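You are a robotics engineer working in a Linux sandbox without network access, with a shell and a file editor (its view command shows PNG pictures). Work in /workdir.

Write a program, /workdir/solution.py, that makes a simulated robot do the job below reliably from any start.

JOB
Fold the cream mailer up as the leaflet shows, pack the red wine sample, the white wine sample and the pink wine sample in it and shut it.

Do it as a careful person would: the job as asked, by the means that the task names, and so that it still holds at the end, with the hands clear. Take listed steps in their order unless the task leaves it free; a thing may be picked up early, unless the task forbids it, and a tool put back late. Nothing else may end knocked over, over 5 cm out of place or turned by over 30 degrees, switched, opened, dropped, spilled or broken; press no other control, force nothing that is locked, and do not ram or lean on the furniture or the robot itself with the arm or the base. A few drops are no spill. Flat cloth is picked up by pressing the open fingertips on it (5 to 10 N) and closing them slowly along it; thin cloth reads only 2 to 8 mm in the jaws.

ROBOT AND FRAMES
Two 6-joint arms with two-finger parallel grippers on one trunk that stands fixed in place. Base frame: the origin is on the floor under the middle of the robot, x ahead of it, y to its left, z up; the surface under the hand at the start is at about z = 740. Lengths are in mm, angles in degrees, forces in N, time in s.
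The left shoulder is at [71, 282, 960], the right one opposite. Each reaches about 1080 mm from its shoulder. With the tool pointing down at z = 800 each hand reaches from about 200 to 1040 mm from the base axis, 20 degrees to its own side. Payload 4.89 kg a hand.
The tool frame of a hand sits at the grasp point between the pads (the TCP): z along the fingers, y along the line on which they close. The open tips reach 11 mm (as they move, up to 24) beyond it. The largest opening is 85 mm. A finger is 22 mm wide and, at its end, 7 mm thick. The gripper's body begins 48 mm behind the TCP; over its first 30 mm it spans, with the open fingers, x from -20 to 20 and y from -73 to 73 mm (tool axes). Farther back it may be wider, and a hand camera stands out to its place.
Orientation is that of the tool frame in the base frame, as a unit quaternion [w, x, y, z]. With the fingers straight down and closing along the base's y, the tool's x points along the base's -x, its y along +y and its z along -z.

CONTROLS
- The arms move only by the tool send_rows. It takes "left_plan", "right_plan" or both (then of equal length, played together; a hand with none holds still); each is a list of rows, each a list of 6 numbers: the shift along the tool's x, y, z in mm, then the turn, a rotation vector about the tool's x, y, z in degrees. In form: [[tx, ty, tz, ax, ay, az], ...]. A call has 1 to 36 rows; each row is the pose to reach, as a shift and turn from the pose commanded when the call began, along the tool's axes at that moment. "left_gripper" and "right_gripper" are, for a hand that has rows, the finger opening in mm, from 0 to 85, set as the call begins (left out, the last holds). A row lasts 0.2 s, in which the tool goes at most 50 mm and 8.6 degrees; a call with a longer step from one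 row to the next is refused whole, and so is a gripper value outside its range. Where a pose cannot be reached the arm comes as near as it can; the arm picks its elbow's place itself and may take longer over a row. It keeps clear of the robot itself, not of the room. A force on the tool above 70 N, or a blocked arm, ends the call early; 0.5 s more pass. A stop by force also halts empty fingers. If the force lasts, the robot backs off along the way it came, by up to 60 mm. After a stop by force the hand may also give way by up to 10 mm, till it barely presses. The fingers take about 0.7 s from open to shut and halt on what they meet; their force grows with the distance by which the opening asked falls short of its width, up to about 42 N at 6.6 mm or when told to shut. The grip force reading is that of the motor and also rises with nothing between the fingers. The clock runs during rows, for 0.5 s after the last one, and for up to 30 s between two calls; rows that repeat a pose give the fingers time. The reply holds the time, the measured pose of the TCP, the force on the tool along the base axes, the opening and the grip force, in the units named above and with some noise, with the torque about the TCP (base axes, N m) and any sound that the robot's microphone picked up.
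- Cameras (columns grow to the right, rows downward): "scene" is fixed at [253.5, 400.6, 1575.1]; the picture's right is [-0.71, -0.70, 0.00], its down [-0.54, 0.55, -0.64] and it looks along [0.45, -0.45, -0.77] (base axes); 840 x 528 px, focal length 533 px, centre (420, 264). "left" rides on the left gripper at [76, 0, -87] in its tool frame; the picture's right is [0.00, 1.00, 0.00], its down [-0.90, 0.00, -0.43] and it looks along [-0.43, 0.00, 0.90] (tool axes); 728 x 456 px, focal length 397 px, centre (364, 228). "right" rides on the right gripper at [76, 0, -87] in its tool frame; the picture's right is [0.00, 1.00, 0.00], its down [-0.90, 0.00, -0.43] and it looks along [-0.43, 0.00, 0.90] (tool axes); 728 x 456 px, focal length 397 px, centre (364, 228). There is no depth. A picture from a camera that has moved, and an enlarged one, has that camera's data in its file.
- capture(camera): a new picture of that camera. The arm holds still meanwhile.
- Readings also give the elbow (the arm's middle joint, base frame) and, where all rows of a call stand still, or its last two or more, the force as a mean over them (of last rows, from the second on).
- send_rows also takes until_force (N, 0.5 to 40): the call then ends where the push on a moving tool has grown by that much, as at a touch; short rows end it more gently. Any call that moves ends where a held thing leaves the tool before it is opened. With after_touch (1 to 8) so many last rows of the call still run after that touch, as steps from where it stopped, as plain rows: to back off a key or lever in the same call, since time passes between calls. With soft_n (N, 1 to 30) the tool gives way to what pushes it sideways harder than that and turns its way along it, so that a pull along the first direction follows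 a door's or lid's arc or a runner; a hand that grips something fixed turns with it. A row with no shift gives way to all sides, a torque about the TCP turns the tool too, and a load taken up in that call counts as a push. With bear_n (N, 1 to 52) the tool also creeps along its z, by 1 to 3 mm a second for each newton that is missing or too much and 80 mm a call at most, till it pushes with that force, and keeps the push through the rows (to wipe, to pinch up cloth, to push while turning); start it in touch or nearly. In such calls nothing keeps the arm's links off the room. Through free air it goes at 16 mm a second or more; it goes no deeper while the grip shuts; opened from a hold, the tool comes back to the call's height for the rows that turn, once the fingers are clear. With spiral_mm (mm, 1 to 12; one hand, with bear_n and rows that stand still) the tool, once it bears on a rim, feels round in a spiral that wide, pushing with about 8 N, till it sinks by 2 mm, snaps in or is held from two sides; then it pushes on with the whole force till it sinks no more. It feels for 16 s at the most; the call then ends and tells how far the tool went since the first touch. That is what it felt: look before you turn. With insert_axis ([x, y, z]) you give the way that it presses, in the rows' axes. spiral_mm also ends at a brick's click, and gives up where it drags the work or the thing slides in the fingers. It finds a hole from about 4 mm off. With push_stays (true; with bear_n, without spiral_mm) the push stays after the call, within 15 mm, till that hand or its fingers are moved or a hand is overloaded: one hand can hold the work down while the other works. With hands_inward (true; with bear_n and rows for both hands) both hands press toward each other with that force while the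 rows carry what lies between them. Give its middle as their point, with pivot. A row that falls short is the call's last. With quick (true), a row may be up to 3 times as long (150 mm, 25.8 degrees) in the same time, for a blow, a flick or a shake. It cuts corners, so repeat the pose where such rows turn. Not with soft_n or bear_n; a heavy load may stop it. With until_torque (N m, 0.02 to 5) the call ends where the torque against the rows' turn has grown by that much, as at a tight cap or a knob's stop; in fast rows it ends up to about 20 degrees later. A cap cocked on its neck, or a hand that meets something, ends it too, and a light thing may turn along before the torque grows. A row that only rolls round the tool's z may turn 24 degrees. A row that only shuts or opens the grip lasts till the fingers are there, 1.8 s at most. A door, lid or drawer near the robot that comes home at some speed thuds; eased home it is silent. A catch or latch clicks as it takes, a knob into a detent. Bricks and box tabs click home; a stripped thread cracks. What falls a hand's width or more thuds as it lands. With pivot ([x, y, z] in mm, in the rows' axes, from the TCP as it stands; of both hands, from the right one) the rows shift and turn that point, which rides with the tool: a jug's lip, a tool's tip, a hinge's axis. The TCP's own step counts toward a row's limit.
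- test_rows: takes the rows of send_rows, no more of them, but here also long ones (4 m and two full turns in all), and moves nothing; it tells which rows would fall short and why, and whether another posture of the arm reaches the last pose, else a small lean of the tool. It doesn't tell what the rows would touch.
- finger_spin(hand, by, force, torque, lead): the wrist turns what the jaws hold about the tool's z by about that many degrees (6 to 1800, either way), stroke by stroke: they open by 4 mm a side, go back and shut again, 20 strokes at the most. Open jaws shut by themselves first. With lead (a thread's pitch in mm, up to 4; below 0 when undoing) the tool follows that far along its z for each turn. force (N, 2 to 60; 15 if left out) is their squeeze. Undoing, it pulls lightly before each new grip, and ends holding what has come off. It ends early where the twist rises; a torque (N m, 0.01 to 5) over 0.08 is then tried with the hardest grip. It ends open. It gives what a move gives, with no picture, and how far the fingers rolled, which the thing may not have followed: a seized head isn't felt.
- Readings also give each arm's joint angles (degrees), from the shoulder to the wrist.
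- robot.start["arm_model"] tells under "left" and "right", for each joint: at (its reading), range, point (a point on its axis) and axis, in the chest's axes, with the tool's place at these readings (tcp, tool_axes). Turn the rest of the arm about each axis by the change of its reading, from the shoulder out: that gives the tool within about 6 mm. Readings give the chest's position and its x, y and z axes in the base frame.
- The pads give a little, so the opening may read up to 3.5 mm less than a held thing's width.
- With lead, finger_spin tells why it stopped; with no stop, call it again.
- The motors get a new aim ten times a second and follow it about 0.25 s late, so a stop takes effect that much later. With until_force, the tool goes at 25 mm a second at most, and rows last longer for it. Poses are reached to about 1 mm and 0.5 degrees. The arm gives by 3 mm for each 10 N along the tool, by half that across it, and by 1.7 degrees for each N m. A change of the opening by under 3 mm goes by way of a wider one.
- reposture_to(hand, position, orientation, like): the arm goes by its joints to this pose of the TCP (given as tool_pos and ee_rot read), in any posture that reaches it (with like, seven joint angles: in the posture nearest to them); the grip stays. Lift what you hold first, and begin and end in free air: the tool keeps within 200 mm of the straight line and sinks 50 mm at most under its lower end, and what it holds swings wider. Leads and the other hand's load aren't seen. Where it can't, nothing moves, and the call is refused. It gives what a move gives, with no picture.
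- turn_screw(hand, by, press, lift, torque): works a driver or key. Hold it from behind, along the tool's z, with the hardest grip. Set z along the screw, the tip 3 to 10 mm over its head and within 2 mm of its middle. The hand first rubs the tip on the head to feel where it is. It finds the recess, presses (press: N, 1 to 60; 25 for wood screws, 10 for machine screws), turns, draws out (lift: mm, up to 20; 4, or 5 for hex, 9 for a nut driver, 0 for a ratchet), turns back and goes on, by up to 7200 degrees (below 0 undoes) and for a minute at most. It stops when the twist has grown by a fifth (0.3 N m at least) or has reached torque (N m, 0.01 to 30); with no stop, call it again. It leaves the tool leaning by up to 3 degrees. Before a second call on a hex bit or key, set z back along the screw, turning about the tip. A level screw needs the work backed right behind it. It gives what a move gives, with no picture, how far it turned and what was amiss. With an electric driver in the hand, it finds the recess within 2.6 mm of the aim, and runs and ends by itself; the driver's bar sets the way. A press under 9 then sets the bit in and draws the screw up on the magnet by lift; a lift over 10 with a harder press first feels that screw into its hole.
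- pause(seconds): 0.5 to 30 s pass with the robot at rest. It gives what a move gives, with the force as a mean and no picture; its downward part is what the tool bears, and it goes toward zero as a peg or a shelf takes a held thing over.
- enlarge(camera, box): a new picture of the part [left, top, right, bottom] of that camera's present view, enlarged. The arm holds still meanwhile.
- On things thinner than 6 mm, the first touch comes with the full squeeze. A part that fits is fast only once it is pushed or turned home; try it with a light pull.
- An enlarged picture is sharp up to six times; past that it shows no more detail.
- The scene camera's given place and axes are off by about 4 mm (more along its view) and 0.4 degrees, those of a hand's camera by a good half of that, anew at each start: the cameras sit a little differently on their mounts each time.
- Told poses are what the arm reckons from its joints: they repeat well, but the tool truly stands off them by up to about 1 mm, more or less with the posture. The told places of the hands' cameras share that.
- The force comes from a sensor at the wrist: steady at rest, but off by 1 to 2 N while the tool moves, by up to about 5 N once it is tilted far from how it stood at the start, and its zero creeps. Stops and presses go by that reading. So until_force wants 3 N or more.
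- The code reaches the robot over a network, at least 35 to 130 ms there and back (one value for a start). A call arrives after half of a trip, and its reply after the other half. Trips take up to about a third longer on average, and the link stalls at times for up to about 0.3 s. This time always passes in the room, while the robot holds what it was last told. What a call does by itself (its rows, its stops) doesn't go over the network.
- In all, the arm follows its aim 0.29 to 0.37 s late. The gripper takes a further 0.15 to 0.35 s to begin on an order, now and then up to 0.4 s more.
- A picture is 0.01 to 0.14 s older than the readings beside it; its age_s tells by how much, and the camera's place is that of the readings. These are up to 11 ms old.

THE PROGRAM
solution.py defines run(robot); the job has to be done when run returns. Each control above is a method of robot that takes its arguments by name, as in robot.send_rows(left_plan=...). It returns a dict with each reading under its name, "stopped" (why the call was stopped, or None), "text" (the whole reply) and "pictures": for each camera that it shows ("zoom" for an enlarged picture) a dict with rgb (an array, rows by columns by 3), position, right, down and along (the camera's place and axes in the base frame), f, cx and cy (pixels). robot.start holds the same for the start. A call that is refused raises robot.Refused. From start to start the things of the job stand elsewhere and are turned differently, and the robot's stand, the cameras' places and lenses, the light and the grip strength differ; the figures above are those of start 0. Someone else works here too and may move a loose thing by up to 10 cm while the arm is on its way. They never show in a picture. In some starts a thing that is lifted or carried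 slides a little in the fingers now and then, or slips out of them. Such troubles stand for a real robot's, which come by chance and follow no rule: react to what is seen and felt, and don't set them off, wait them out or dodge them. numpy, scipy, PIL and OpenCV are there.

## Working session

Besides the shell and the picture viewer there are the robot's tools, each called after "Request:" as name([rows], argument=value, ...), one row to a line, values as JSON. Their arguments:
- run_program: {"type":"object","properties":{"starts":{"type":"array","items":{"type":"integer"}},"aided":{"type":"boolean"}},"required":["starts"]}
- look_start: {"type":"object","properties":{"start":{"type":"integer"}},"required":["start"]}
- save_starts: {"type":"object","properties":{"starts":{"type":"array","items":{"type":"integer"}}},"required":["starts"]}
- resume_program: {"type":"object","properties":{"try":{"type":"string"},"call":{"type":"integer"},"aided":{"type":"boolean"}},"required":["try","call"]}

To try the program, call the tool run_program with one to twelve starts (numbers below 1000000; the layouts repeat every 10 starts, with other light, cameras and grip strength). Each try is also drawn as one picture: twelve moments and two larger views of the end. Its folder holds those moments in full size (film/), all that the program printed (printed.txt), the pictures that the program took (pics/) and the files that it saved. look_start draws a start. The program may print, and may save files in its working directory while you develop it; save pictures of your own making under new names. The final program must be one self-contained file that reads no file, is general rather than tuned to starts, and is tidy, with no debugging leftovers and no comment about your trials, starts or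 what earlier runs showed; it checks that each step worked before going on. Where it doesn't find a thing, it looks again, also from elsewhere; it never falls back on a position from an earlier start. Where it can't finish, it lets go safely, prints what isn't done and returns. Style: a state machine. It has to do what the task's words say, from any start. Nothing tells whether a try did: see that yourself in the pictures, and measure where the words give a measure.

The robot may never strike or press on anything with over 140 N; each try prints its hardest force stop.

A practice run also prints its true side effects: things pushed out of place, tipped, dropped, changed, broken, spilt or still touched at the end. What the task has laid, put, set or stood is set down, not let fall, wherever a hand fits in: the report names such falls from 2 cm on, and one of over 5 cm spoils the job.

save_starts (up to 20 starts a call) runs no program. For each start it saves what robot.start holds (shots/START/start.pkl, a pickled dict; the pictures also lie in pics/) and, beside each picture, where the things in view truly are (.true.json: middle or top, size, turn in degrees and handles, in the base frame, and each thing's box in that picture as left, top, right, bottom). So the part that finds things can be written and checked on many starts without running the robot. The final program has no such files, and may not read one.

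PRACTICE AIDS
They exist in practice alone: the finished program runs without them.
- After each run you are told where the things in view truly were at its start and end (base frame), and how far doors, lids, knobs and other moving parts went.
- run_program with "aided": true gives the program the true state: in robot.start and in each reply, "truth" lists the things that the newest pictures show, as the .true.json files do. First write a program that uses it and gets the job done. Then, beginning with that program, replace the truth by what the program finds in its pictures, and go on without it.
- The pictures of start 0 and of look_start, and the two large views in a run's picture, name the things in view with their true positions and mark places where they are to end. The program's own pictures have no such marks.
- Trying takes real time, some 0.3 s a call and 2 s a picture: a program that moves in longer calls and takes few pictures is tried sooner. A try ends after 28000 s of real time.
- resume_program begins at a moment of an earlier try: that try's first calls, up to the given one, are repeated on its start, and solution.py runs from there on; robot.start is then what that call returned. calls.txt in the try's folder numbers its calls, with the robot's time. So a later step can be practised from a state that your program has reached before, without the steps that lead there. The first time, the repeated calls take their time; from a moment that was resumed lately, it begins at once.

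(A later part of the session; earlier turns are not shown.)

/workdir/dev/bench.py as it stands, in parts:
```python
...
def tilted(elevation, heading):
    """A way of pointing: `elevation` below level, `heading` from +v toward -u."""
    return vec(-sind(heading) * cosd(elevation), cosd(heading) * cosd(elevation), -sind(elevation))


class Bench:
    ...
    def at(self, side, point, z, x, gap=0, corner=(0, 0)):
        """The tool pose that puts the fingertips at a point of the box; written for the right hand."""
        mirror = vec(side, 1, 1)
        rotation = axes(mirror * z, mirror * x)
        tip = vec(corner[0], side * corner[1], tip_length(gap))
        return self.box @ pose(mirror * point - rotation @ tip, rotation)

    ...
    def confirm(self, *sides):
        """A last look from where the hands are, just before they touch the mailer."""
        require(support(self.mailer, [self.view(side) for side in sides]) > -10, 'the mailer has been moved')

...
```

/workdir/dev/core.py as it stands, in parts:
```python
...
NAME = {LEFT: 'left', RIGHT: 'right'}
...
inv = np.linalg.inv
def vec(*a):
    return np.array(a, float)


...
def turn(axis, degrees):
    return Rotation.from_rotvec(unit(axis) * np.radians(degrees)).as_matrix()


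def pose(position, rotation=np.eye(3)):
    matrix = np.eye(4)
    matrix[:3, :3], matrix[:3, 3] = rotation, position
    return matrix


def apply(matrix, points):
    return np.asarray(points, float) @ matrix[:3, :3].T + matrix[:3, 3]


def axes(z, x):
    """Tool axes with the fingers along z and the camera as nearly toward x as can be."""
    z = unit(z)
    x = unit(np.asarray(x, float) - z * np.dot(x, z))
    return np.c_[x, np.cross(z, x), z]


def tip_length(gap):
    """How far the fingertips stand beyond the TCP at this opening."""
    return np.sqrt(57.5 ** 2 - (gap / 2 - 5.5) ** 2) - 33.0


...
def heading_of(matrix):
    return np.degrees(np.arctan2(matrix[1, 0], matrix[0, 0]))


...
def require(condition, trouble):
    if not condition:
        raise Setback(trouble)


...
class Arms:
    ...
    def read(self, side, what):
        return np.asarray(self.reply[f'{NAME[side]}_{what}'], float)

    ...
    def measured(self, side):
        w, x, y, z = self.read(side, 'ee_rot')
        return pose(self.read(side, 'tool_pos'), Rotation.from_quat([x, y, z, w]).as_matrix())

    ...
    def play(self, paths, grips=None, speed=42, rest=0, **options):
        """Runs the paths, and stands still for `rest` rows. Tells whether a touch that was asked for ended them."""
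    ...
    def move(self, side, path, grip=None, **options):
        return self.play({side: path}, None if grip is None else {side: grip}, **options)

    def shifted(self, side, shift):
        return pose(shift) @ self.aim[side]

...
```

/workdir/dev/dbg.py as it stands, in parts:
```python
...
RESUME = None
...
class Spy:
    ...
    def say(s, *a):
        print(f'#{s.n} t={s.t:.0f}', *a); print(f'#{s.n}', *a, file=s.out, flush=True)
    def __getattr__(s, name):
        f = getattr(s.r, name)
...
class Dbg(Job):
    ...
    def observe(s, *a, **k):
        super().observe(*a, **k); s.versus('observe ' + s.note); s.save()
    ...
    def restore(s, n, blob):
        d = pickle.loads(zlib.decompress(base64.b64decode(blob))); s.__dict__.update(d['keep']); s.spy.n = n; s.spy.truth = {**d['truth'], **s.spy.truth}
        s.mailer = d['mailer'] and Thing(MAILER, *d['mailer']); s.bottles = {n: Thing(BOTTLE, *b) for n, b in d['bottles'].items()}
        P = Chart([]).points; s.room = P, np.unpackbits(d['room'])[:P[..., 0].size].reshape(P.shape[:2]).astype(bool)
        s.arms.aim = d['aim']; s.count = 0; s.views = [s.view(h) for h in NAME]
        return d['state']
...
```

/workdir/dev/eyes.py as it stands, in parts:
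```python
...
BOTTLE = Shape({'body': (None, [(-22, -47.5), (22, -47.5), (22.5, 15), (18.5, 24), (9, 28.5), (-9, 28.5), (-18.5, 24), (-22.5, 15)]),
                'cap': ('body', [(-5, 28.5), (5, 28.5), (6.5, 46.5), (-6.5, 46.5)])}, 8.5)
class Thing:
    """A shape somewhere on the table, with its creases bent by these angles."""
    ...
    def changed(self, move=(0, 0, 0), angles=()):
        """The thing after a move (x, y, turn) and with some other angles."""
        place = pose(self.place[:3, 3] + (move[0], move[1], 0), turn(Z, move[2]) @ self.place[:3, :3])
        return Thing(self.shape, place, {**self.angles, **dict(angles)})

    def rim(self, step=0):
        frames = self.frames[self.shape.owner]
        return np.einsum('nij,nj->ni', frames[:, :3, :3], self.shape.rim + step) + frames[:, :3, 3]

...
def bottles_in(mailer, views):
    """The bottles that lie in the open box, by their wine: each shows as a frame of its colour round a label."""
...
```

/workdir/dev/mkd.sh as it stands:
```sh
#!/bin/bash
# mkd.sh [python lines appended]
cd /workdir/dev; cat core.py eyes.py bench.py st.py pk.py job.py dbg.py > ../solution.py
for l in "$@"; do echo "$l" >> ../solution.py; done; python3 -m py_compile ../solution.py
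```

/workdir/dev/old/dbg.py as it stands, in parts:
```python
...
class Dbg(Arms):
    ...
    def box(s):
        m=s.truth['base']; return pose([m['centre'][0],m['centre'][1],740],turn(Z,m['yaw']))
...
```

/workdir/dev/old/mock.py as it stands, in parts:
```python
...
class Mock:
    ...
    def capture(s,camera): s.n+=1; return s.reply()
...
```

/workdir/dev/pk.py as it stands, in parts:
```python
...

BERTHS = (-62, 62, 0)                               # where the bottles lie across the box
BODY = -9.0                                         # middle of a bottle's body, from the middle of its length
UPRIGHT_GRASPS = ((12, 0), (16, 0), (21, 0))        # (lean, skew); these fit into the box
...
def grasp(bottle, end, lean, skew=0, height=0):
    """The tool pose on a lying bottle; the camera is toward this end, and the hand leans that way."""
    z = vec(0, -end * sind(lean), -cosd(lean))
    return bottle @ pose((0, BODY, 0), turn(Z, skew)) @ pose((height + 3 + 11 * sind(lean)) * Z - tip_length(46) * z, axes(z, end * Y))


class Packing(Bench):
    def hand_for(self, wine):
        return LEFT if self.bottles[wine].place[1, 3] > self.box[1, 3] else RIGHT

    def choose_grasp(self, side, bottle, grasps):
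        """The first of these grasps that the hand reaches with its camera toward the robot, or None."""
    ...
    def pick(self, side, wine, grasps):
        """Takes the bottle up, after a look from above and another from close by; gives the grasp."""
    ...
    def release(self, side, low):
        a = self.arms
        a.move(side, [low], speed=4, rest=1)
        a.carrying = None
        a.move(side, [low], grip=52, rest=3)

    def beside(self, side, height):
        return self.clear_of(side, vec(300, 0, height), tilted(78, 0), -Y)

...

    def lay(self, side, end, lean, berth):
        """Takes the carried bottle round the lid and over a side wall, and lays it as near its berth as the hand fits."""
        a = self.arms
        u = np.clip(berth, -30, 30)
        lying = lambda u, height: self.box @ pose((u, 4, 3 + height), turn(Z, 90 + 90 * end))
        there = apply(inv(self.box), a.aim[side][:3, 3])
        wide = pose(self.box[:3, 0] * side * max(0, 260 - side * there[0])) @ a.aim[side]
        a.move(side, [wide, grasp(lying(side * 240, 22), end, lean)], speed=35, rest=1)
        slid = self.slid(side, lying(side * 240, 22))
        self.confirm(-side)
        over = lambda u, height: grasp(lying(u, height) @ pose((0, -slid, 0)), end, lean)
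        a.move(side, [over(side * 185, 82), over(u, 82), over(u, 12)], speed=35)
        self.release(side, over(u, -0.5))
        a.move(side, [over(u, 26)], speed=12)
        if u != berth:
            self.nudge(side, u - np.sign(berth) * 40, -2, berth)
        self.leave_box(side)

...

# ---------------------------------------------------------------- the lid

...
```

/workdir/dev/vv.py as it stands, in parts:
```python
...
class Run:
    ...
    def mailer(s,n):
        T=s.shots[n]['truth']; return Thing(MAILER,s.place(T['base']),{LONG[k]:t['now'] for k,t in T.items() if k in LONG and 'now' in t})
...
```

```bash
cd /workdir; ls; ls -d */ | tail -5; ls tries 2>/dev/null | tail -12; cat dev/x1.py; cat dev/res.py; cat dev/mock.py
```

```text
__pycache__
dev
pics
runs
shots
solution.py
start0
dev/
pics/
runs/
shots/
start0/
def run(robot):
    job = Dbg(robot); a = job.arms; s = job.spy
    s.capture(camera='scene'); s.capture(camera='left'); s.capture(camera='right')
    job.mailer = Thing(MAILER, pose((691, 10, TABLE), turn(Z, -90)))
    def st(tag):
        T = s.truth; r = a.reply
        print(tag, *[f"{n}={T[n]['now']}" for n in ('liw', 'lwt', 'riw', 'rwt', 'fw', 'bw') if n in T], a.read(LEFT, 'force'), a.read(RIGHT, 'force'), [l for l in r['text'].split('\n') if 'heard' in l])
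    top = lambda side, h, v=0: job.at(side, vec(98, v, h), -Z, -Y)
    for side in NAME:
        for h in (66, 64, 62, 60, 58, 56, 54):
            a.move(side, [top(side, h)], speed=2, rest=2); st(f'{NAME[side]} {h}')
            if a.read(side, 'force')[2] > 30: break
        a.move(side, [top(side, 74)], speed=4, rest=2); st('up')
    for side in NAME:
        for v in (-30, 30):
            a.move(side, [top(side, 74, v)]); a.move(side, [top(side, 60, v)], speed=2, rest=2); st(f'{NAME[side]} v{v}')
            a.move(side, [top(side, 74, v)], speed=4, rest=2); st('up')
"""res.py rundir [call]: lists states, or prints the RESUME line"""
import sys,pickle,zlib,base64
S=pickle.load(open(f'/workdir/runs/{sys.argv[1]}/log.pkl','rb'))['states']
if len(sys.argv)<3: print({n:d['state'] for n,d in S.items()})
else: n=int(sys.argv[2]); print(f"RESUME = ({n}, {base64.b64encode(zlib.compress(pickle.dumps(S[n]))).decode()!r})")
"""kinematic stand-in for the robot with stubbed vision: mock.py layout [v]"""
import sys, os, numpy as np, traceback
sys.path.insert(0,'/workdir'); sys.path.insert(0,'/workdir/dev'); os.chdir('/tmp')
import model as M, solution as S
from scipy.spatial.transform import Rotation as Rot
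import json
SH={'front wall':'fw','back wall':'bw','lid':'lid','tuck flap':'tf'}
for n in('left','right'):
    for a,b in(('front ear','fe'),('back ear','be'),('wing','lw'),('outer wall','ow'),('wall top','wt'),('inner wall','iw')): SH[f'{n} {a}']=n[0]+b
class Mock:
    mock=True
    class Refused(Exception): pass
    def __init__(s,verbose=True):
        s.P={'left':M.T([700,330,990],M.frame(-M.Z,-M.X)),'right':M.T([590,-250,1040],M.frame(-M.Z,-M.X))}; s.g={'left':85,'right':85}
        s.t=0; s.n=0; s.verbose=verbose; s.q={h:M.ik(h,P)['q'] for h,P in s.P.items()}; s.start=s.reply(); s.job=None; s.log=[]
    def reply(s):
        r={'stopped':None,'text':'heard: click','time_s':s.t,'pictures':{}}
        for h,P in s.P.items():
            x,y,z,w=Rot.from_matrix(P[:3,:3]).as_quat()
            r.update({h+'_tool_pos':P[:3,3],h+'_ee_rot':[w,x,y,z],h+'_force':[0,0,6],h+'_finger_gap':s.g[h],h+'_finger_force':0})
        return r
    def pause(s,seconds): s.n+=1; return s.reply()
    def test_rows(s,**k):
        (h,rows),=k.items(); h=h[:-5]; s.n+=1
        K=[M.ik(h,s.P[h]@M.T(r[:3],Rot.from_rotvec(r[3:],degrees=True).as_matrix())) for r in rows]
        return {'text':'every row is in reach' if all(x and x['ok'] for x in K) else 'no'}
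    def send_rows(s,**k):
        s.n+=1; P0=dict(s.P); hs=[h for h in P0 if h+'_plan' in k]; N=len(k[hs[0]+'_plan'])
        who=[fr.name for fr in traceback.extract_stack() if fr.name not in ('call','send','play','move','send_rows')][-1]
        for h in hs:
            if h+'_gripper' in k:
                s.g[h]=k[h+'_gripper']
                if s.g[h]==0: s.g[h]={'lock_wall':9.3,'hold_lid':2.8,'pick':46}.get(who,0)
        W=dict(D=0,q5=90,q6=0,dq=0,gg=999,aa=999,tab=999,arm=999,q3=0,bot=999); bad=''; pan=(999,'')
        J=s.job; edge=J.edge or 606
        for i in range(N):
            for h in hs:
                r=k[h+'_plan'][i]; P=P0[h]@M.T(r[:3],Rot.from_rotvec(r[3:],degrees=True).as_matrix())
                d,a=M.dist(s.P[h],P)
                if d>50 or a>8.6: bad+=' STEP'
                s.P[h]=P; K=M.ik(h,P); q=K['q']
                if not K['ok']: bad+=f' UNREACH{i}'
                W['D']=max(W['D'],K['D']); W['q5']=min(W['q5'],q[4],180-q[4]); W['q6']=max(W['q6'],abs(q[5])); W['q3']=max(W['q3'],q[2]); W['dq']=max(W['dq'],abs(q-s.q[h]).max()); s.q[h]=q
                p=M.tf(P,np.vstack(M.gripper(s.g[h])[2:])); p=p[p[:,0]>edge-3]
                if len(p): W['tab']=min(W['tab'],p[:,2].min()-740)
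                W['arm']=min(W['arm'],min([min(a[2],b[2])-r-740 for a,b,r in K['caps'] if max(a[0],b[0])+r>edge]+[999]))
                if who not in('pick','move_aside','release'):
                    if J.mailer and who not in('turn_blank','pull_blank','feel_table','lay') and J.lane is not None and abs(J.box[0,3]-edge)<90:
                        G=M.tf(S.inv(J.goal())@P,M.gpts(s.g[h])[0][::3]); FOOT.append((who,G[G[:,2]<26]))
                    G=M.tf(P,M.gpts(s.g[h])[0][::7]); G=G[G[:,2]<800]
                    for b in J.bottles.values():
                        if len(G): W['bot']=min(W['bot'],np.linalg.norm(np.maximum(abs(S.apply(S.inv(b.place),G)-(0,0,8.5))-(23,48,8.5),0),axis=1).min())
            free=who in FREE or (i<N-1 and s.prev in('observe',) )
            if J.mailer and (free or i%3==0 or i==N-1):
                A={SH[n]:a for n,a in (s.future or J.mailer.angles).items()}
                R=M.check(J.box,{h:(s.P[h],s.g[h]) for h in s.P},A if free else None,quiet=True); W['gg']=min(W['gg'],R['gg']); W['aa']=min(W['aa'],R['aa'])
                if free: pan=min([pan]+[(v,f'{kk[0][0]}-{kk[1]}@{i}') for kk,v in R.items() if isinstance(kk,tuple) and kk[0] in hs and kk[1]!='base'])
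        if 'bear_n' in k or 'until_force' in k:
            for h in hs:
                z=M.tf(s.P[h],np.vstack(M.gripper(s.g[h])))[:,2].min()
                if z<760: s.P[h]=M.T([0,0,(743 if 'bear_n' in k else 740)-z])@s.P[h]
        s.t+=N*.2+.6; s.prev=who
        s.log.append(dict(n=s.n,tag=who,B=J.mailer and J.box,A=J.mailer and {SH[n]:a for n,a in J.mailer.angles.items()},H={h:(s.P[h],s.g[h]) for h in s.P}))
        warn=bad or W['D']>805 or W['q5']<15 or W['q6']>168 or W['dq']>20 or W['gg']<15 or W['aa']<15 or W['tab']<-1 or W['arm']<20 or pan[0]<10 or W['bot']<15
        if s.verbose or warn: print(f"  #{s.n} t={s.t:.0f} {who} {'+'.join(hs)} {N}rows",' '.join(f'{a}={b:.0f}' for a,b in W.items() if b!=999),f'{pan[1]}={pan[0]:.0f}' if pan[1] else '','<<<<'+bad if warn else '')
        return s.reply()
    prev=''; future=None
FOOT=[]
FREE=('observe','leave_box','let_go','overview','lay')
k=int(sys.argv[1])
T={t['name']:t for c in('left','right','scene') for t in json.load(open(f'/workdir/shots/{k}/pics/000_{c}.true.json'))['things']}
place=lambda t:S.pose((*t['centre'][:2],740),S.turn(S.Z,t['yaw']))
class J(S.Job):
    def view(s,side): return None
    def confirm(s,*a): pass
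    def slid(s,*a): return 0
    def survey(s):
        s.overview(); s.mailer=S.Thing(S.MAILER,place(T['cream mailer'])); s.edge=654 if k==5 else 606
        s.bottles={w:S.Thing(S.BOTTLE,place(T[w+' wine sample'])) for w in('red','white','pink')}
        P=S.Chart([]).points; s.room=P,(P[...,0]>s.edge+64)&(P[...,0]<1000)&(P[...,1]>-440)&(P[...,1]<590)
        return 'make_room'
    def observe(s,expected=None,sides=(-1,1)):
        r.future={**s.mailer.angles,**(expected or {})}; super().observe(expected,sides); r.future=None
    def locate(s,views,expected): return s.mailer.changed(angles=expected)
    def contents(s): return np.array([(u,0) for u in S.BERTHS[:3-len(s.bottles)] for _ in range(50)]).reshape(-1,2)
r=Mock(sys.argv[2:3]==['v']); job=r.job=J(r)
S.support=lambda *a:100; S.find_bottles=lambda *a:dict(job.bottles)
for n in 'make_room place_blank move_aside turn_blank shove raise_back_wall pack fold_wings shut_lid'.split():
    def wrap(n=n,f=getattr(J,n)):
        def g(s,*a):
            out=f(s,*a)
            if n in('move_aside','turn_blank','shove'): print(n,a[0] if n!='shove' else '',s.bottles[a[0]].place[:2,3] if n=='move_aside' else '','lane',s.lane)
            return out
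        return g
    setattr(J,n,wrap())
if sys.argv[2:3]==['s']: J.raise_front_wall=lambda s:None
job.run(); print('layout',k,'lane',job.lane,'time',round(r.t),'calls',r.n)
import pickle; pickle.dump(r.log,open(f'/tmp/mock{k}.pkl','wb'))
pickle.dump(FOOT,open('/tmp/foot.pkl','wb'))
```

```bash
cd /workdir/dev; ls ../runs | tail -8; for r in ../runs/029*; do echo $r; python3 res.py $(basename $r); done; cat ../runs/030*/printed.txt | head -40; head -3 ../runs/030*/calls.txt; wc -l ../runs/030*/calls.txt; grep -n "seat_walls\|carry_box" ../runs/029*/trace.txt | cut -c1-200 | head -30
```

```text
026_start3
027_start3
028_start3
029_start0
029_start3
029_start5
029_start9
030_start9
../runs/029_start0
{0: 'survey', 11: 'survey', 20: 'make_room', 27: 'make_room', 36: 'place_blank', 50: 'raise_back_wall', 69: 'raise_front_wall', 82: 'fold_ears', 114: 'raise_outer_walls', 140: 'roll_inner_walls', 178: 'pack', 184: 'pack'}
../runs/029_start3
{0: 'survey', 9: 'make_room', 23: 'place_blank', 37: 'raise_back_wall', 56: 'raise_front_wall', 69: 'fold_ears', 101: 'raise_outer_walls', 127: 'roll_inner_walls', 165: 'pack', 186: 'pack', 197: 'pack', 213: 'pack', 225: 'pack', 250: 'pack', 275: 'pack'}
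../runs/029_start5
{0: 'survey', 9: 'place_blank', 59: 'raise_back_wall', 78: 'raise_front_wall', 91: 'fold_ears', 123: 'raise_outer_walls', 149: 'roll_inner_walls', 187: 'pack', 198: 'pack', 223: 'pack', 231: 'pack', 239: 'pack', 269: 'pack', 280: 'pack', 292: 'pack', 303: 'pack', 328: 'pack'}
../runs/029_start9
{0: 'survey', 9: 'make_room', 23: 'place_blank', 73: 'raise_back_wall', 92: 'raise_front_wall', 105: 'fold_ears', 137: 'raise_outer_walls', 163: 'roll_inner_walls', 201: 'pack', 208: 'pack', 233: 'pack', 241: 'pack', 249: 'pack', 274: 'pack', 281: 'pack', 288: 'pack'}
left 66 liw=105.9 lwt=73.2 riw=104.1 rwt=75.0 [-1.9  1.   5.6] [ 0.4 -0.2  0.8] []
left 64 liw=101.8 lwt=77.4 riw=103.5 rwt=75.7 [-3.1  1.   9.1] [ 0.3 -0.3  1.1] []
left 62 liw=99.3 lwt=80.0 riw=103.2 rwt=76.0 [-2.4 -0.6 11.8] [-0.2 -0.1  0.5] ['heard: click, click']
left 60 liw=99.3 lwt=80.0 riw=103.0 rwt=76.2 [-3.3 -0.2 16.4] [ 0.  -0.2  0.5] []
left 58 liw=98.8 lwt=80.5 riw=102.8 rwt=76.4 [-4.7 -0.1 20.4] [0.  0.  0.4] []
left 56 liw=96.4 lwt=83.2 riw=102.6 rwt=76.6 [-5.5  0.2 24. ] [ 0.1 -0.2  0.2] []
left 54 liw=92.8 lwt=87.1 riw=102.5 rwt=76.7 [-6.5  0.5 27.9] [ 0.2 -0.4  0.2] []
up liw=92.1 lwt=87.2 riw=102.4 rwt=76.8 [-0.3  0.2 -0.5] [-0.1 -0.6  0.2] []
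right 66 liw=92.1 lwt=87.2 riw=98.9 rwt=80.4 [-0.2  0.  -0.3] [-1.1 -0.2  5.8] ['heard: click, click']
right 64 liw=92.1 lwt=87.2 riw=98.9 rwt=80.4 [-0.1  0.4 -0.2] [-2.3 -0.3  8.3] []
right 62 liw=92.1 lwt=87.2 riw=98.8 rwt=80.5 [-0.1  0.5 -0.1] [-3.1 -0.5 11.8] []
right 60 liw=92.1 lwt=87.2 riw=95.5 rwt=83.9 [-0.2  0.1  0. ] [-4.7  0.3 15.8] []
right 58 liw=92.2 lwt=87.2 riw=93.0 rwt=86.4 [-0.1  0.1  0. ] [-3.   0.7 19.9] []
right 56 liw=92.2 lwt=87.2 riw=91.9 rwt=87.7 [-0.2  0.3  0.1] [-3.9  0.6 22. ] []
right 54 liw=92.2 lwt=87.2 riw=91.5 rwt=88.9 [ 0.1  0.2 -0.2] [-5.3  0.2 25.8] []
up liw=92.2 lwt=87.2 riw=91.5 rwt=87.9 [-0.1  0.1 -0.1] [0.  0.4 0.6] []
left v-30 liw=92.2 lwt=87.2 riw=91.5 rwt=87.9 [-4.2  0.7 17.3] [ 0.1 -0.3 -0.2] []
up liw=92.2 lwt=87.2 riw=91.5 rwt=87.9 [ 0.1  0.3 -0.6] [0.  0.1 0. ] []
left v30 liw=92.1 lwt=87.2 riw=91.5 rwt=87.9 [-4.8  1.1 16.3] [ 0.3 -0.7  0.2] []
up liw=92.1 lwt=87.2 riw=91.5 rwt=87.9 [-0.6  0.9 -0.1] [-0.3 -0.8  0.4] []
right v-30 liw=92.2 lwt=87.2 riw=91.5 rwt=87.9 [-0.4  0.3 -0.1] [-4.2 -1.  16.9] []
up liw=92.2 lwt=87.2 riw=91.5 rwt=87.9 [-0.3  0.2 -0.1] [ 0.2 -0.3 -0.4] []
right v30 liw=92.2 lwt=87.2 riw=91.5 rwt=87.9 [ 0.   0.2 -0.2] [-4.   0.1 16.9] []
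up liw=92.2 lwt=87.2 riw=91.5 rwt=87.9 [-0.4  0.4 -0.1] [-0.2 -0.2 -0.2] []
1 2.1 s send_rows
2 2.2 s capture
3 2.3 s capture
227 ../runs/030_start9/calls.txt
../runs/029_start0/trace.txt:152:#170 t=316 carry_box | l*[-101.6   52.9   11. ] F[-4.4  0.1 -0.5] g9.2 | r*[98.5 54.8 14. ] F[ 3.8 -5.7 11.4] g9.2 
../runs/029_start0/trace.txt:153:#171 t=317 seat_walls | l*[-98.4   1.1  12. ] F[ 0.2 -0.  -0.7] g30.0 | r*[97.8  0.3  9.5] F[-0.1  0.1 -0.3] g30.0 
../runs/029_start0/trace.txt:154:#172 t=319 seat_walls | l*[-97.2   1.2  86.9] F[ 0.4  0.2 -0.7] g30.0 | r*[97.8  0.3 84.6] F[ 0.3 -0.8 -0.4] g30.0 
../runs/029_start0/trace.txt:155:#173 t=320 seat_walls | l*[-97.2   1.   75.2] F[ 0.3  0.2 -0.2] g0.0 | r*[98.   0.  72.8] F[-0.  -0.2 -0.5] g0.0 
../runs/029_start0/trace.txt:156:#174 t=323 seat_walls | l*[-97.2   1.   68.6] F[-0.  -0.2  5.1] g0.0 | r*[97.7  0.1 68.1] F[ 0.4 -2.5  9.9] g0.0 ['heard: click, click']
../runs/029_start0/trace.txt:157:#175 t=324 seat_walls | l*[-97.    0.4 151.4] F[ 0.1  0.3 -0.9] g0.0 | r*[ 97.7   0.3 150. ] F[ 0.5  0.2 -0.5] g0.0 
../runs/029_start3/trace.txt:148:#157 t=322 carry_box | l*[-94.8  48.6  12. ] F[-3.9  0.9  0. ] g9.6 | r*[105.3  55.2  10.7] F[ 3.4 -0.3  5.8] g9.6 
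../runs/029_start3/trace.txt:149:#158 t=323 seat_walls | l*[-99.4   1.5  13. ] F[-0.5  0.2  0.3] g30.4 | r*[98.   0.1  9.6] F[0.1 0.5 0.1] g30.4 
../runs/029_start3/trace.txt:150:#159 t=325 seat_walls | l*[-98.8   1.5  88.4] F[-0.3 -0.1  0.2] g30.4 | r*[98.   0.2 85.6] F[-0.2  0.5  0.1] g30.4 
../runs/029_start3/trace.txt:151:#160 t=326 seat_walls | l*[-98.9   1.3  75.6] F[-0.1  0.7  1.1] g0.0 | r*[98.1  0.2 73.2] F[0.  0.5 0.5] g0.0 
../runs/029_start3/trace.txt:152:#161 t=328 seat_walls | l*[-98.6   1.2  68.9] F[-0.7 -0.1  5.5] g0.0 | r*[97.6  0.1 68. ] F[ 0.7 -0.9  9.3] g0.0 
../runs/029_start3/trace.txt:153:#162 t=330 seat_walls | l*[-98.8   1.5 153. ] F[-0.  -0.3  0. ] g0.0 | r*[ 97.7   0.3 150.2] F[-0.4  0.2 -0.1] g0.0 
../runs/029_start5/trace.txt:164:#179 t=353 carry_box | l*[-101.9   49.7   10.3] F[-2.9 -0.3  2.1] g9.2 | r*[98.6 52.8 14.6] F[ 2.3 -2.2  4.6] g9.2 
../runs/029_start5/trace.txt:165:#180 t=354 seat_walls | l*[-98.1   0.3  10. ] F[ 0.3 -0.1  0.4] g30.4 | r*[98.2  0.4 13.4] F[-0.4 -0.1  0.2] g30.4 
../runs/029_start5/trace.txt:166:#181 t=355 seat_walls | l*[-98.    0.6  85. ] F[ 0.   0.8 -0.1] g30.4 | r*[99.2  0.5 88.1] F[-1.  -0.4 -0.5] g30.4 
../runs/029_start5/trace.txt:167:#182 t=357 seat_walls | l*[-98.    0.3  73.5] F[-0.1  0.3  0.2] g0.0 | r*[99.2  0.5 76.1] F[-0.8  0.   0.5] g0.0 
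../runs/029_start5/trace.txt:168:#183 t=359 seat_walls | l*[-97.8   0.4  68.7] F[-0.6 -1.1  9.8] g0.0 | r*[99.1  0.6 68.6] F[-0.3 -1.2  4. ] g0.0 
../runs/029_start5/trace.txt:169:#184 t=360 seat_walls | l*[-98.4   0.  150.5] F[0.3 0.6 0.1] g0.0 | r*[ 99.2   0.3 153.1] F[-0.7 -0.1  0.3] g0.0 ['heard: click, click']
../runs/029_start9/trace.txt:175:#193 t=361 carry_box | l*[-101.3   53.4    9.7] F[-3.1 -0.3 -0.9] g9.3 | r*[99.2 56.2 15.2] F[ 1.2 -1.2  5.7] g9.3 
../runs/029_start9/trace.txt:176:#194 t=363 seat_walls | l*[-98.2   0.2  10.1] F[-0.8 -0.7 -0.2] g29.9 | r*[97.4  0.1 13. ] F[-0.4  0.4 -0.1] g30.4 
../runs/029_start9/trace.txt:177:#195 t=365 seat_walls | l*[-98.2  -0.   86.5] F[-0.3 -0.2 -0.5] g29.9 | r*[97.3  0.4 88.7] F[0.4 0.4 0.4] g30.4 
../runs/029_start9/trace.txt:178:#196 t=366 seat_walls | l*[-98.3   0.1  74.1] F[-0.2 -0.7 -0.1] g0.0 | r*[97.4  0.4 76.5] F[0.3 0.6 0.8] g0.0 
../runs/029_start9/trace.txt:179:#197 t=368 seat_walls | l*[-97.9   0.5  69.4] F[-1.2 -3.   9.5] g0.0 | r*[97.1  0.2 68.7] F[-0.2  0.1  4. ] g0.0 
../runs/029_start9/trace.txt:180:#198 t=370 seat_walls | l*[-98.2  -0.2 151.4] F[-0.3  0.  -0.2] g0.0 | r*[ 97.7  -0.8 153. ] F[ 0.5 -0.3  0.4] g0.0 
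```

```bash
cd /workdir/dev; cp pk.py pk_old.py; cp job.py job_old.py; python3 - <<'E'
import re
s=open('pk.py').read()
a=s.index("BERTHS = "); b=s.index("BODY = ")
s=s[:a]+"""WINES = ('red', 'white', 'pink')
BERTH = 63.0                                        # how far from the middle the two outer bottles lie in the box
"""+s[b:]
a=s.index("    def lay(self"); b=s.index("# ---------------------------------------------------------------- the lid")
s=s[:a]+'''    def lay(self, side, end, lean, way):
        """Takes the carried bottle round the lid and over a side wall, lays it down and pushes it this way to its berth."""
        a = self.arms
        lying = lambda u, height: self.box @ pose((u, 4, 3 + height), turn(Z, 90 + 90 * end))
        there = apply(inv(self.box), a.aim[side][:3, 3])
        wide = pose(self.box[:3, 0] * side * max(0, 260 - side * there[0])) @ a.aim[side]
        a.move(side, [wide, grasp(lying(side * 240, 22), end, lean)], speed=35, rest=1)
        slid = self.slid(side, lying(side * 240, 22))
        self.confirm(-side)
        over = lambda u, height: grasp(lying(u, height) @ pose((0, -slid, 0)), end, lean)
        a.move(side, [over(side * 185, 82), over(30 * way, 82), over(30 * way, 26)], speed=35)
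        require(not a.move(side, [over(30 * way, 5)], until_force=8), 'something lies in the berth')
        self.release(side, over(30 * way, -0.5))
        a.move(side, [over(30 * way, 26)], speed=12)
        if way:
            self.nudge(side, lying(30 * way, 0), way)
        self.leave_box(side)

    def in_box(self, side, u, v, height):
        return self.at(side, vec(side * u, v, height), tilted(78, 0), -Y)

    def enter_box(self, side):
        self.arms.move(side, [self.in_box(side, side * 150, -5, 200), self.in_box(side, 0, -5, 100)], grip=0, rest=1)
        self.confirm(-side)

    def leave_box(self, side):
        self.arms.move(side, [self.in_box(side, 0, -5, 100), self.in_box(side, side * 150, -5, 200)])

    def nudge(self, side, bottle, way):
        """Lowers the shut fingers beside a bottle in the box and pushes it this way to its berth."""
        a = self.arms
        u, v, _ = apply(inv(self.box) @ bottle, (0, BODY, 0))
        a.move(side, [self.in_box(side, u - way * 42, v, 30)], grip=0, speed=25, rest=2)
        require(not a.move(side, [self.in_box(side, u - way * 42, v, 8)], until_force=8), 'the fingers came down on a bottle')
        a.move(side, [self.in_box(side, way * (BERTH - 30.5), v, 8)], speed=8, rest=1)
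        a.move(side, [self.in_box(side, way * (BERTH - 40), v, 8), self.in_box(side, way * (BERTH - 40), v, 40)], speed=15)

    def drag(self, side, bottle, shift, degrees=0):
        """Bears on a bottle with the shut fingers, leaning away from the nearest side wall, and slides it."""
        a = self.arms
        start = apply(bottle, (0, BODY, 17))
        u = apply(inv(self.box), start)[0]
        z = self.box[:3, 0] * np.interp(u, (-130, -100, -60, 60, 100, 130), (0.3, 0, -0.3, 0.3, 0, -0.3)) - Z
        def finger(share, height):
            rotation = turn(Z, (share - 0.5) * degrees) @ axes(z, -self.box[:3, 1])
            return pose(start + share * shift + height * Z - tip_length(0) * rotation[:, 2], rotation)
        a.move(side, [finger(0, 90), finger(0, 26)], grip=0)
        require(a.move(side, [finger(0, -6)], until_force=3), 'the bottle was not felt under the fingers')
        level = (apply(a.measured(side), tip_length(0) * Z) - start)[2] - 1
        a.move(side, [finger(0, level), finger(1, level)], speed=6, rest=1)
        a.move(side, [finger(1, 90)], speed=25)

    def crowding(self, wine):
        """The shift that makes room for the fingers beside a bottle on the table; None if there is room."""
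        bottle = self.bottles[wine].place
        near = [self.mailer.rim()] + [other.rim() for name, other in self.bottles.items() if name != wine]
        across, along, height = apply(inv(bottle), np.vstack(near)).T
        close = (abs(along - BODY) < 40) & (abs(across) < np.interp(height, (20, 65), (46, 80))) & (6 < height) & (height < 100)
        if close.any():
            return bottle[:3, 0] * -60 * np.sign(across[close].sum())


'''+s[b:]
open('pk.py','w').write(s)
E
python3 - <<'E'
s=open('/workdir/dev/dbg.py').read()
s=s.replace("print(f'#{s.n} t={s.t:.0f}', *a); print(f'#{s.n}', *a, file=s.out, flush=True)","print(f'#{s.n}', *a, file=s.out, flush=True)\n        if a[0].startswith('!!'): print(f'#{s.n} t={s.t:.0f}', *a)")
open('/workdir/dev/dbg.py','w').write(s)
E
cat > x2.py <<'E'
def run(robot):
    job = Dbg(robot); a = job.arms; s = job.spy
    aim = dict(a.aim); job.restore(*RESUME); a.aim = aim; s.n = 227
    def st(tag):
        s.capture(camera='scene'); T = s.truth
        print(tag, 'box', np.array(T['base']['centre']), T['base']['yaw'], [(n, apply(inv(job.box), t['centre']), round(t['yaw'] - heading_of(job.box))) for n, t in T.items() if n in WINES])
    def true(w):
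        t = s.truth[w]; return pose((*t['centre'][:2], t['centre'][2] - 8.5), turn(Z, t['yaw']))
    a.play({h: [a.shifted(h, 80 * Z)] for h in NAME})
    job.mailer = job.mailer.changed(angles={f'{n} {k}': v for n in NAME.values() for k, v in (('wall top', 88), ('inner wall', 92))})
    job.observe(); st('begin')
    side = job.hand_for('red'); print('crowd', job.crowding('red'), job.choose_grasp(side, job.bottles['red'].place, UPRIGHT_GRASPS))
    b = job.bottles['red'].place
    a.move(side, [job.beside(side, 300)])
    job.drag(side, b, vec(-30, 20, 0), 30); st('dragged outside')
    a.move(side, [job.beside(side, 300)])
    job.bottles['red'] = Thing(BOTTLE, true('red'))
    job.lay(side, *job.pick(side, 'red', UPRIGHT_GRASPS), 1); st('laid')
    job.observe(); print({w: (inv(job.box) @ b.place)[:3, 3] for w, b in bottles_in(job.mailer, job.views).items()})
    job.enter_box(side); job.drag(side, true('red'), job.box[:3, 0] * -70, 30); job.leave_box(side); st('dragged in')
    job.observe()
    job.enter_box(side); job.drag(side, true('red'), job.box[:3, 0] * -30, -30); job.leave_box(side); st('dragged in')
    job.observe()
E
./mkd.sh "$(python3 res.py 029_start9 201)" "$(cat x2.py)"
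```

```text
(no output)
```

Request:
resume_program(try="030_start9", call=227, aided=true)

```text
start 9: the program crashed; ended at 446 s after 26 calls; force stops 0; side effects: none; picture: runs/031_start9/film.png
truly, at the start (base frame, mm): cream mailer middle [836.0, 54.0, 741.0], turned 55.0 degrees; red wine sample middle [878.0, 386.0, 748.0], turned 83.0 degrees; cream mailer inside top [832.0, 56.0, 743.0], turned 55.0 degrees; white wine sample middle [773.0, 548.0, 748.0], turned 139.0 degrees; pink wine sample middle [780.0, -266.0, 748.0], turned 85.0 degrees; cream mailer tuck flap middle [617.0, 206.0, 741.0], turned to -0.0 degrees (shut 90.0, open 0.0); cream mailer right lid wing middle [753.0, 253.0, 741.0], turned to 0.0 degrees (shut 90.0, open 0.0); cream mailer lid middle [687.0, 157.0, 741.0], turned to -0.0 degrees (shut 90.0, open 0.0); cream mailer right back ear middle [834.0, 209.0, 741.0], turned to 0.0 degrees (shut 90.0, open 0.0); cream mailer back wall middle [761.0, 106.0, 741.0], turned to -0.0 degrees (shut 90.0, open 0.0); cream mailer left lid wing middle [621.0, 62.0, 741.0], turned to 0.0 degrees (shut 90.0, open 0.0); cream mailer left inner wall middle [718.0, -116.0, 741.0], turned to 0.0 degrees (shut 90.0, open 0.0); cream mailer left back ear middle [690.0, 2.0, 741.0], turned to 0.0 degrees (shut 90.0, open 0.0); cream mailer left wall top middle [738.0, -87.0, 741.0], turned to 0.0 degrees (shut 90.0, open 0.0); cream mailer left outer wall middle [758.0, -58.0, 741.0], turned to -0.0 degrees (shut 90.0, open 0.0); cream mailer right outer wall middle [913.0, 166.0, 741.0], turned to -0.0 degrees (shut 90.0, open 0.0)
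truly, at the end (base frame, mm): cream mailer middle [696.0, 9.0, 741.0], turned -90.0 degrees; red wine sample middle [776.0, 325.0, 748.0], turned 100.0 degrees; cream mailer inside top [700.0, 9.0, 743.0], turned -90.0 degrees; white wine sample middle [773.0, 548.0, 748.0], turned 139.0 degrees; pink wine sample middle [782.0, -371.0, 748.0], turned 90.0 degrees; cream mailer left outer wall middle [696.0, 113.0, 774.0], turned to 89.5 degrees (shut 90.0, open 0.0); cream mailer left wall top middle [696.0, 110.0, 807.0], turned to 87.2 degrees (shut 90.0, open 0.0); cream mailer left back ear middle [732.0, 110.0, 775.0], turned to 89.5 degrees (shut 90.0, open 0.0); cream mailer left inner wall middle [696.0, 106.0, 775.0], turned to 92.2 degrees (shut 90.0, open 0.0); cream mailer left front ear middle [661.0, 110.0, 775.0], turned to 89.5 degrees (shut 90.0, open 0.0); cream mailer left lid wing middle [769.0, 125.0, 863.0], turned to 0.1 degrees (shut 90.0, open 0.0); cream mailer back wall middle [757.0, 9.0, 774.0], turned to 84.1 degrees (shut 90.0, open 0.0); cream mailer front wall middle [634.0, 10.0, 774.0], turned to 85.4 degrees (shut 90.0, open 0.0); cream mailer right lid wing middle [767.0, -107.0, 863.0], turned to 1.2 degrees (shut 90.0, open 0.0); cream mailer lid middle [768.0, 9.0, 863.0], turned to -1.6 degrees (shut 90.0, open 0.0); cream mailer tuck flap middle [779.0, 9.0, 948.0], turned to -0.0 degrees (shut 90.0, open 0.0)
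truly, parts that move: cream mailer tuck flap turns from 90 (shut) to 0 (open) degrees: -0 at the start, -0 to -0 on the way, -0 at the end; cream mailer right lid wing turns from 90 (shut) to 0 (open) degrees: 0 at the start, 0 to 1.3 on the way, 1.2 at the end; cream mailer lid turns from 90 (shut) to 0 (open) degrees: -0 at the start, -1.6 to -0 on the way, -1.6 at the end; cream mailer right back ear turns from 90 (shut) to 0 (open) degrees: 0 at the start, 0 to 90.7 on the way, 89.5 at the end; cream mailer back wall turns from 90 (shut) to 0 (open) degrees: -0 at the start, -0 to 84.1 on the way, 84.1 at the end; cream mailer left lid wing turns from 90 (shut) to 0 (open) degrees: 0 at the start, 0 to 0.1 on the way, 0.1 at the end; cream mailer left inner wall turns from 90 (shut) to 0 (open) degrees: 0 at the start, 0 to 108.4 on the way, 92.2 at the end; cream mailer left back ear turns from 90 (shut) to 0 (open) degrees: 0 at the start, 0 to 90.5 on the way, 89.5 at the end
begin box [696.   9. 741.] -90.0 [('red', array([-378.7,  183.7,    8. ]), 173), ('white', array([-540.3,   78.2,    8. ]), 229), ('pink', array([378.6,  90.3,   8. ]), 180)]
crowd None (1, 12, 0)
dragged outside box [696.   9. 741.] -90.0 [('red', array([-393.6,  155.7,    8. ]), 201), ('white', array([-540.3,   78.2,    8. ]), 229), ('pink', array([378.6,  90.3,   8. ]), 180)]
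Traceback (most recent call last):
  File "solution.py", line 1459, in run
    job.lay(side, *job.pick(side, 'red', UPRIGHT_GRASPS), 1); st('laid')
    ~~~~~~~^^^^^^^^^^^^^^^^^^^^^^^^^^^^^^^^^^^^^^^^^^^^^^^^^
  File "solution.py", line 978, in lay
    a.move(side, [wide, grasp(lying(side * 240, 22), end, lean)], speed=35, rest=1)
    ~~~~~~^^^^^^^^^^^^^^^^^^^^^^^^^^^^^^^^^^^^^^^^^^^^^^^^^^^^^^^^^^^^^^^^^^^^^^^^^
  File "solution.py", line 159, in move
    return self.play({side: path}, None if grip is None else {side: grip}, **options)
           ~~~~~~~~~^^^^^^^^^^^^^^^^^^^^^^^^^^^^^^^^^^^^^^^^^^^^^^^^^^^^^^^^^^^^^^^^^
  File "solution.py", line 153, in play
    require(not stop, f'a move was stopped: {stop}')
    ~~~~~~~^^^^^^^^^^^^^^^^^^^^^^^^^^^^^^^^^^^^^^^^^
  File "solution.py", line 84, in require
    raise Setback(trouble)
<run_path>.Setback: a move was stopped: stopped in row 9 (left hand): the held thing left the tool; the commanded pose is now the measured one
```

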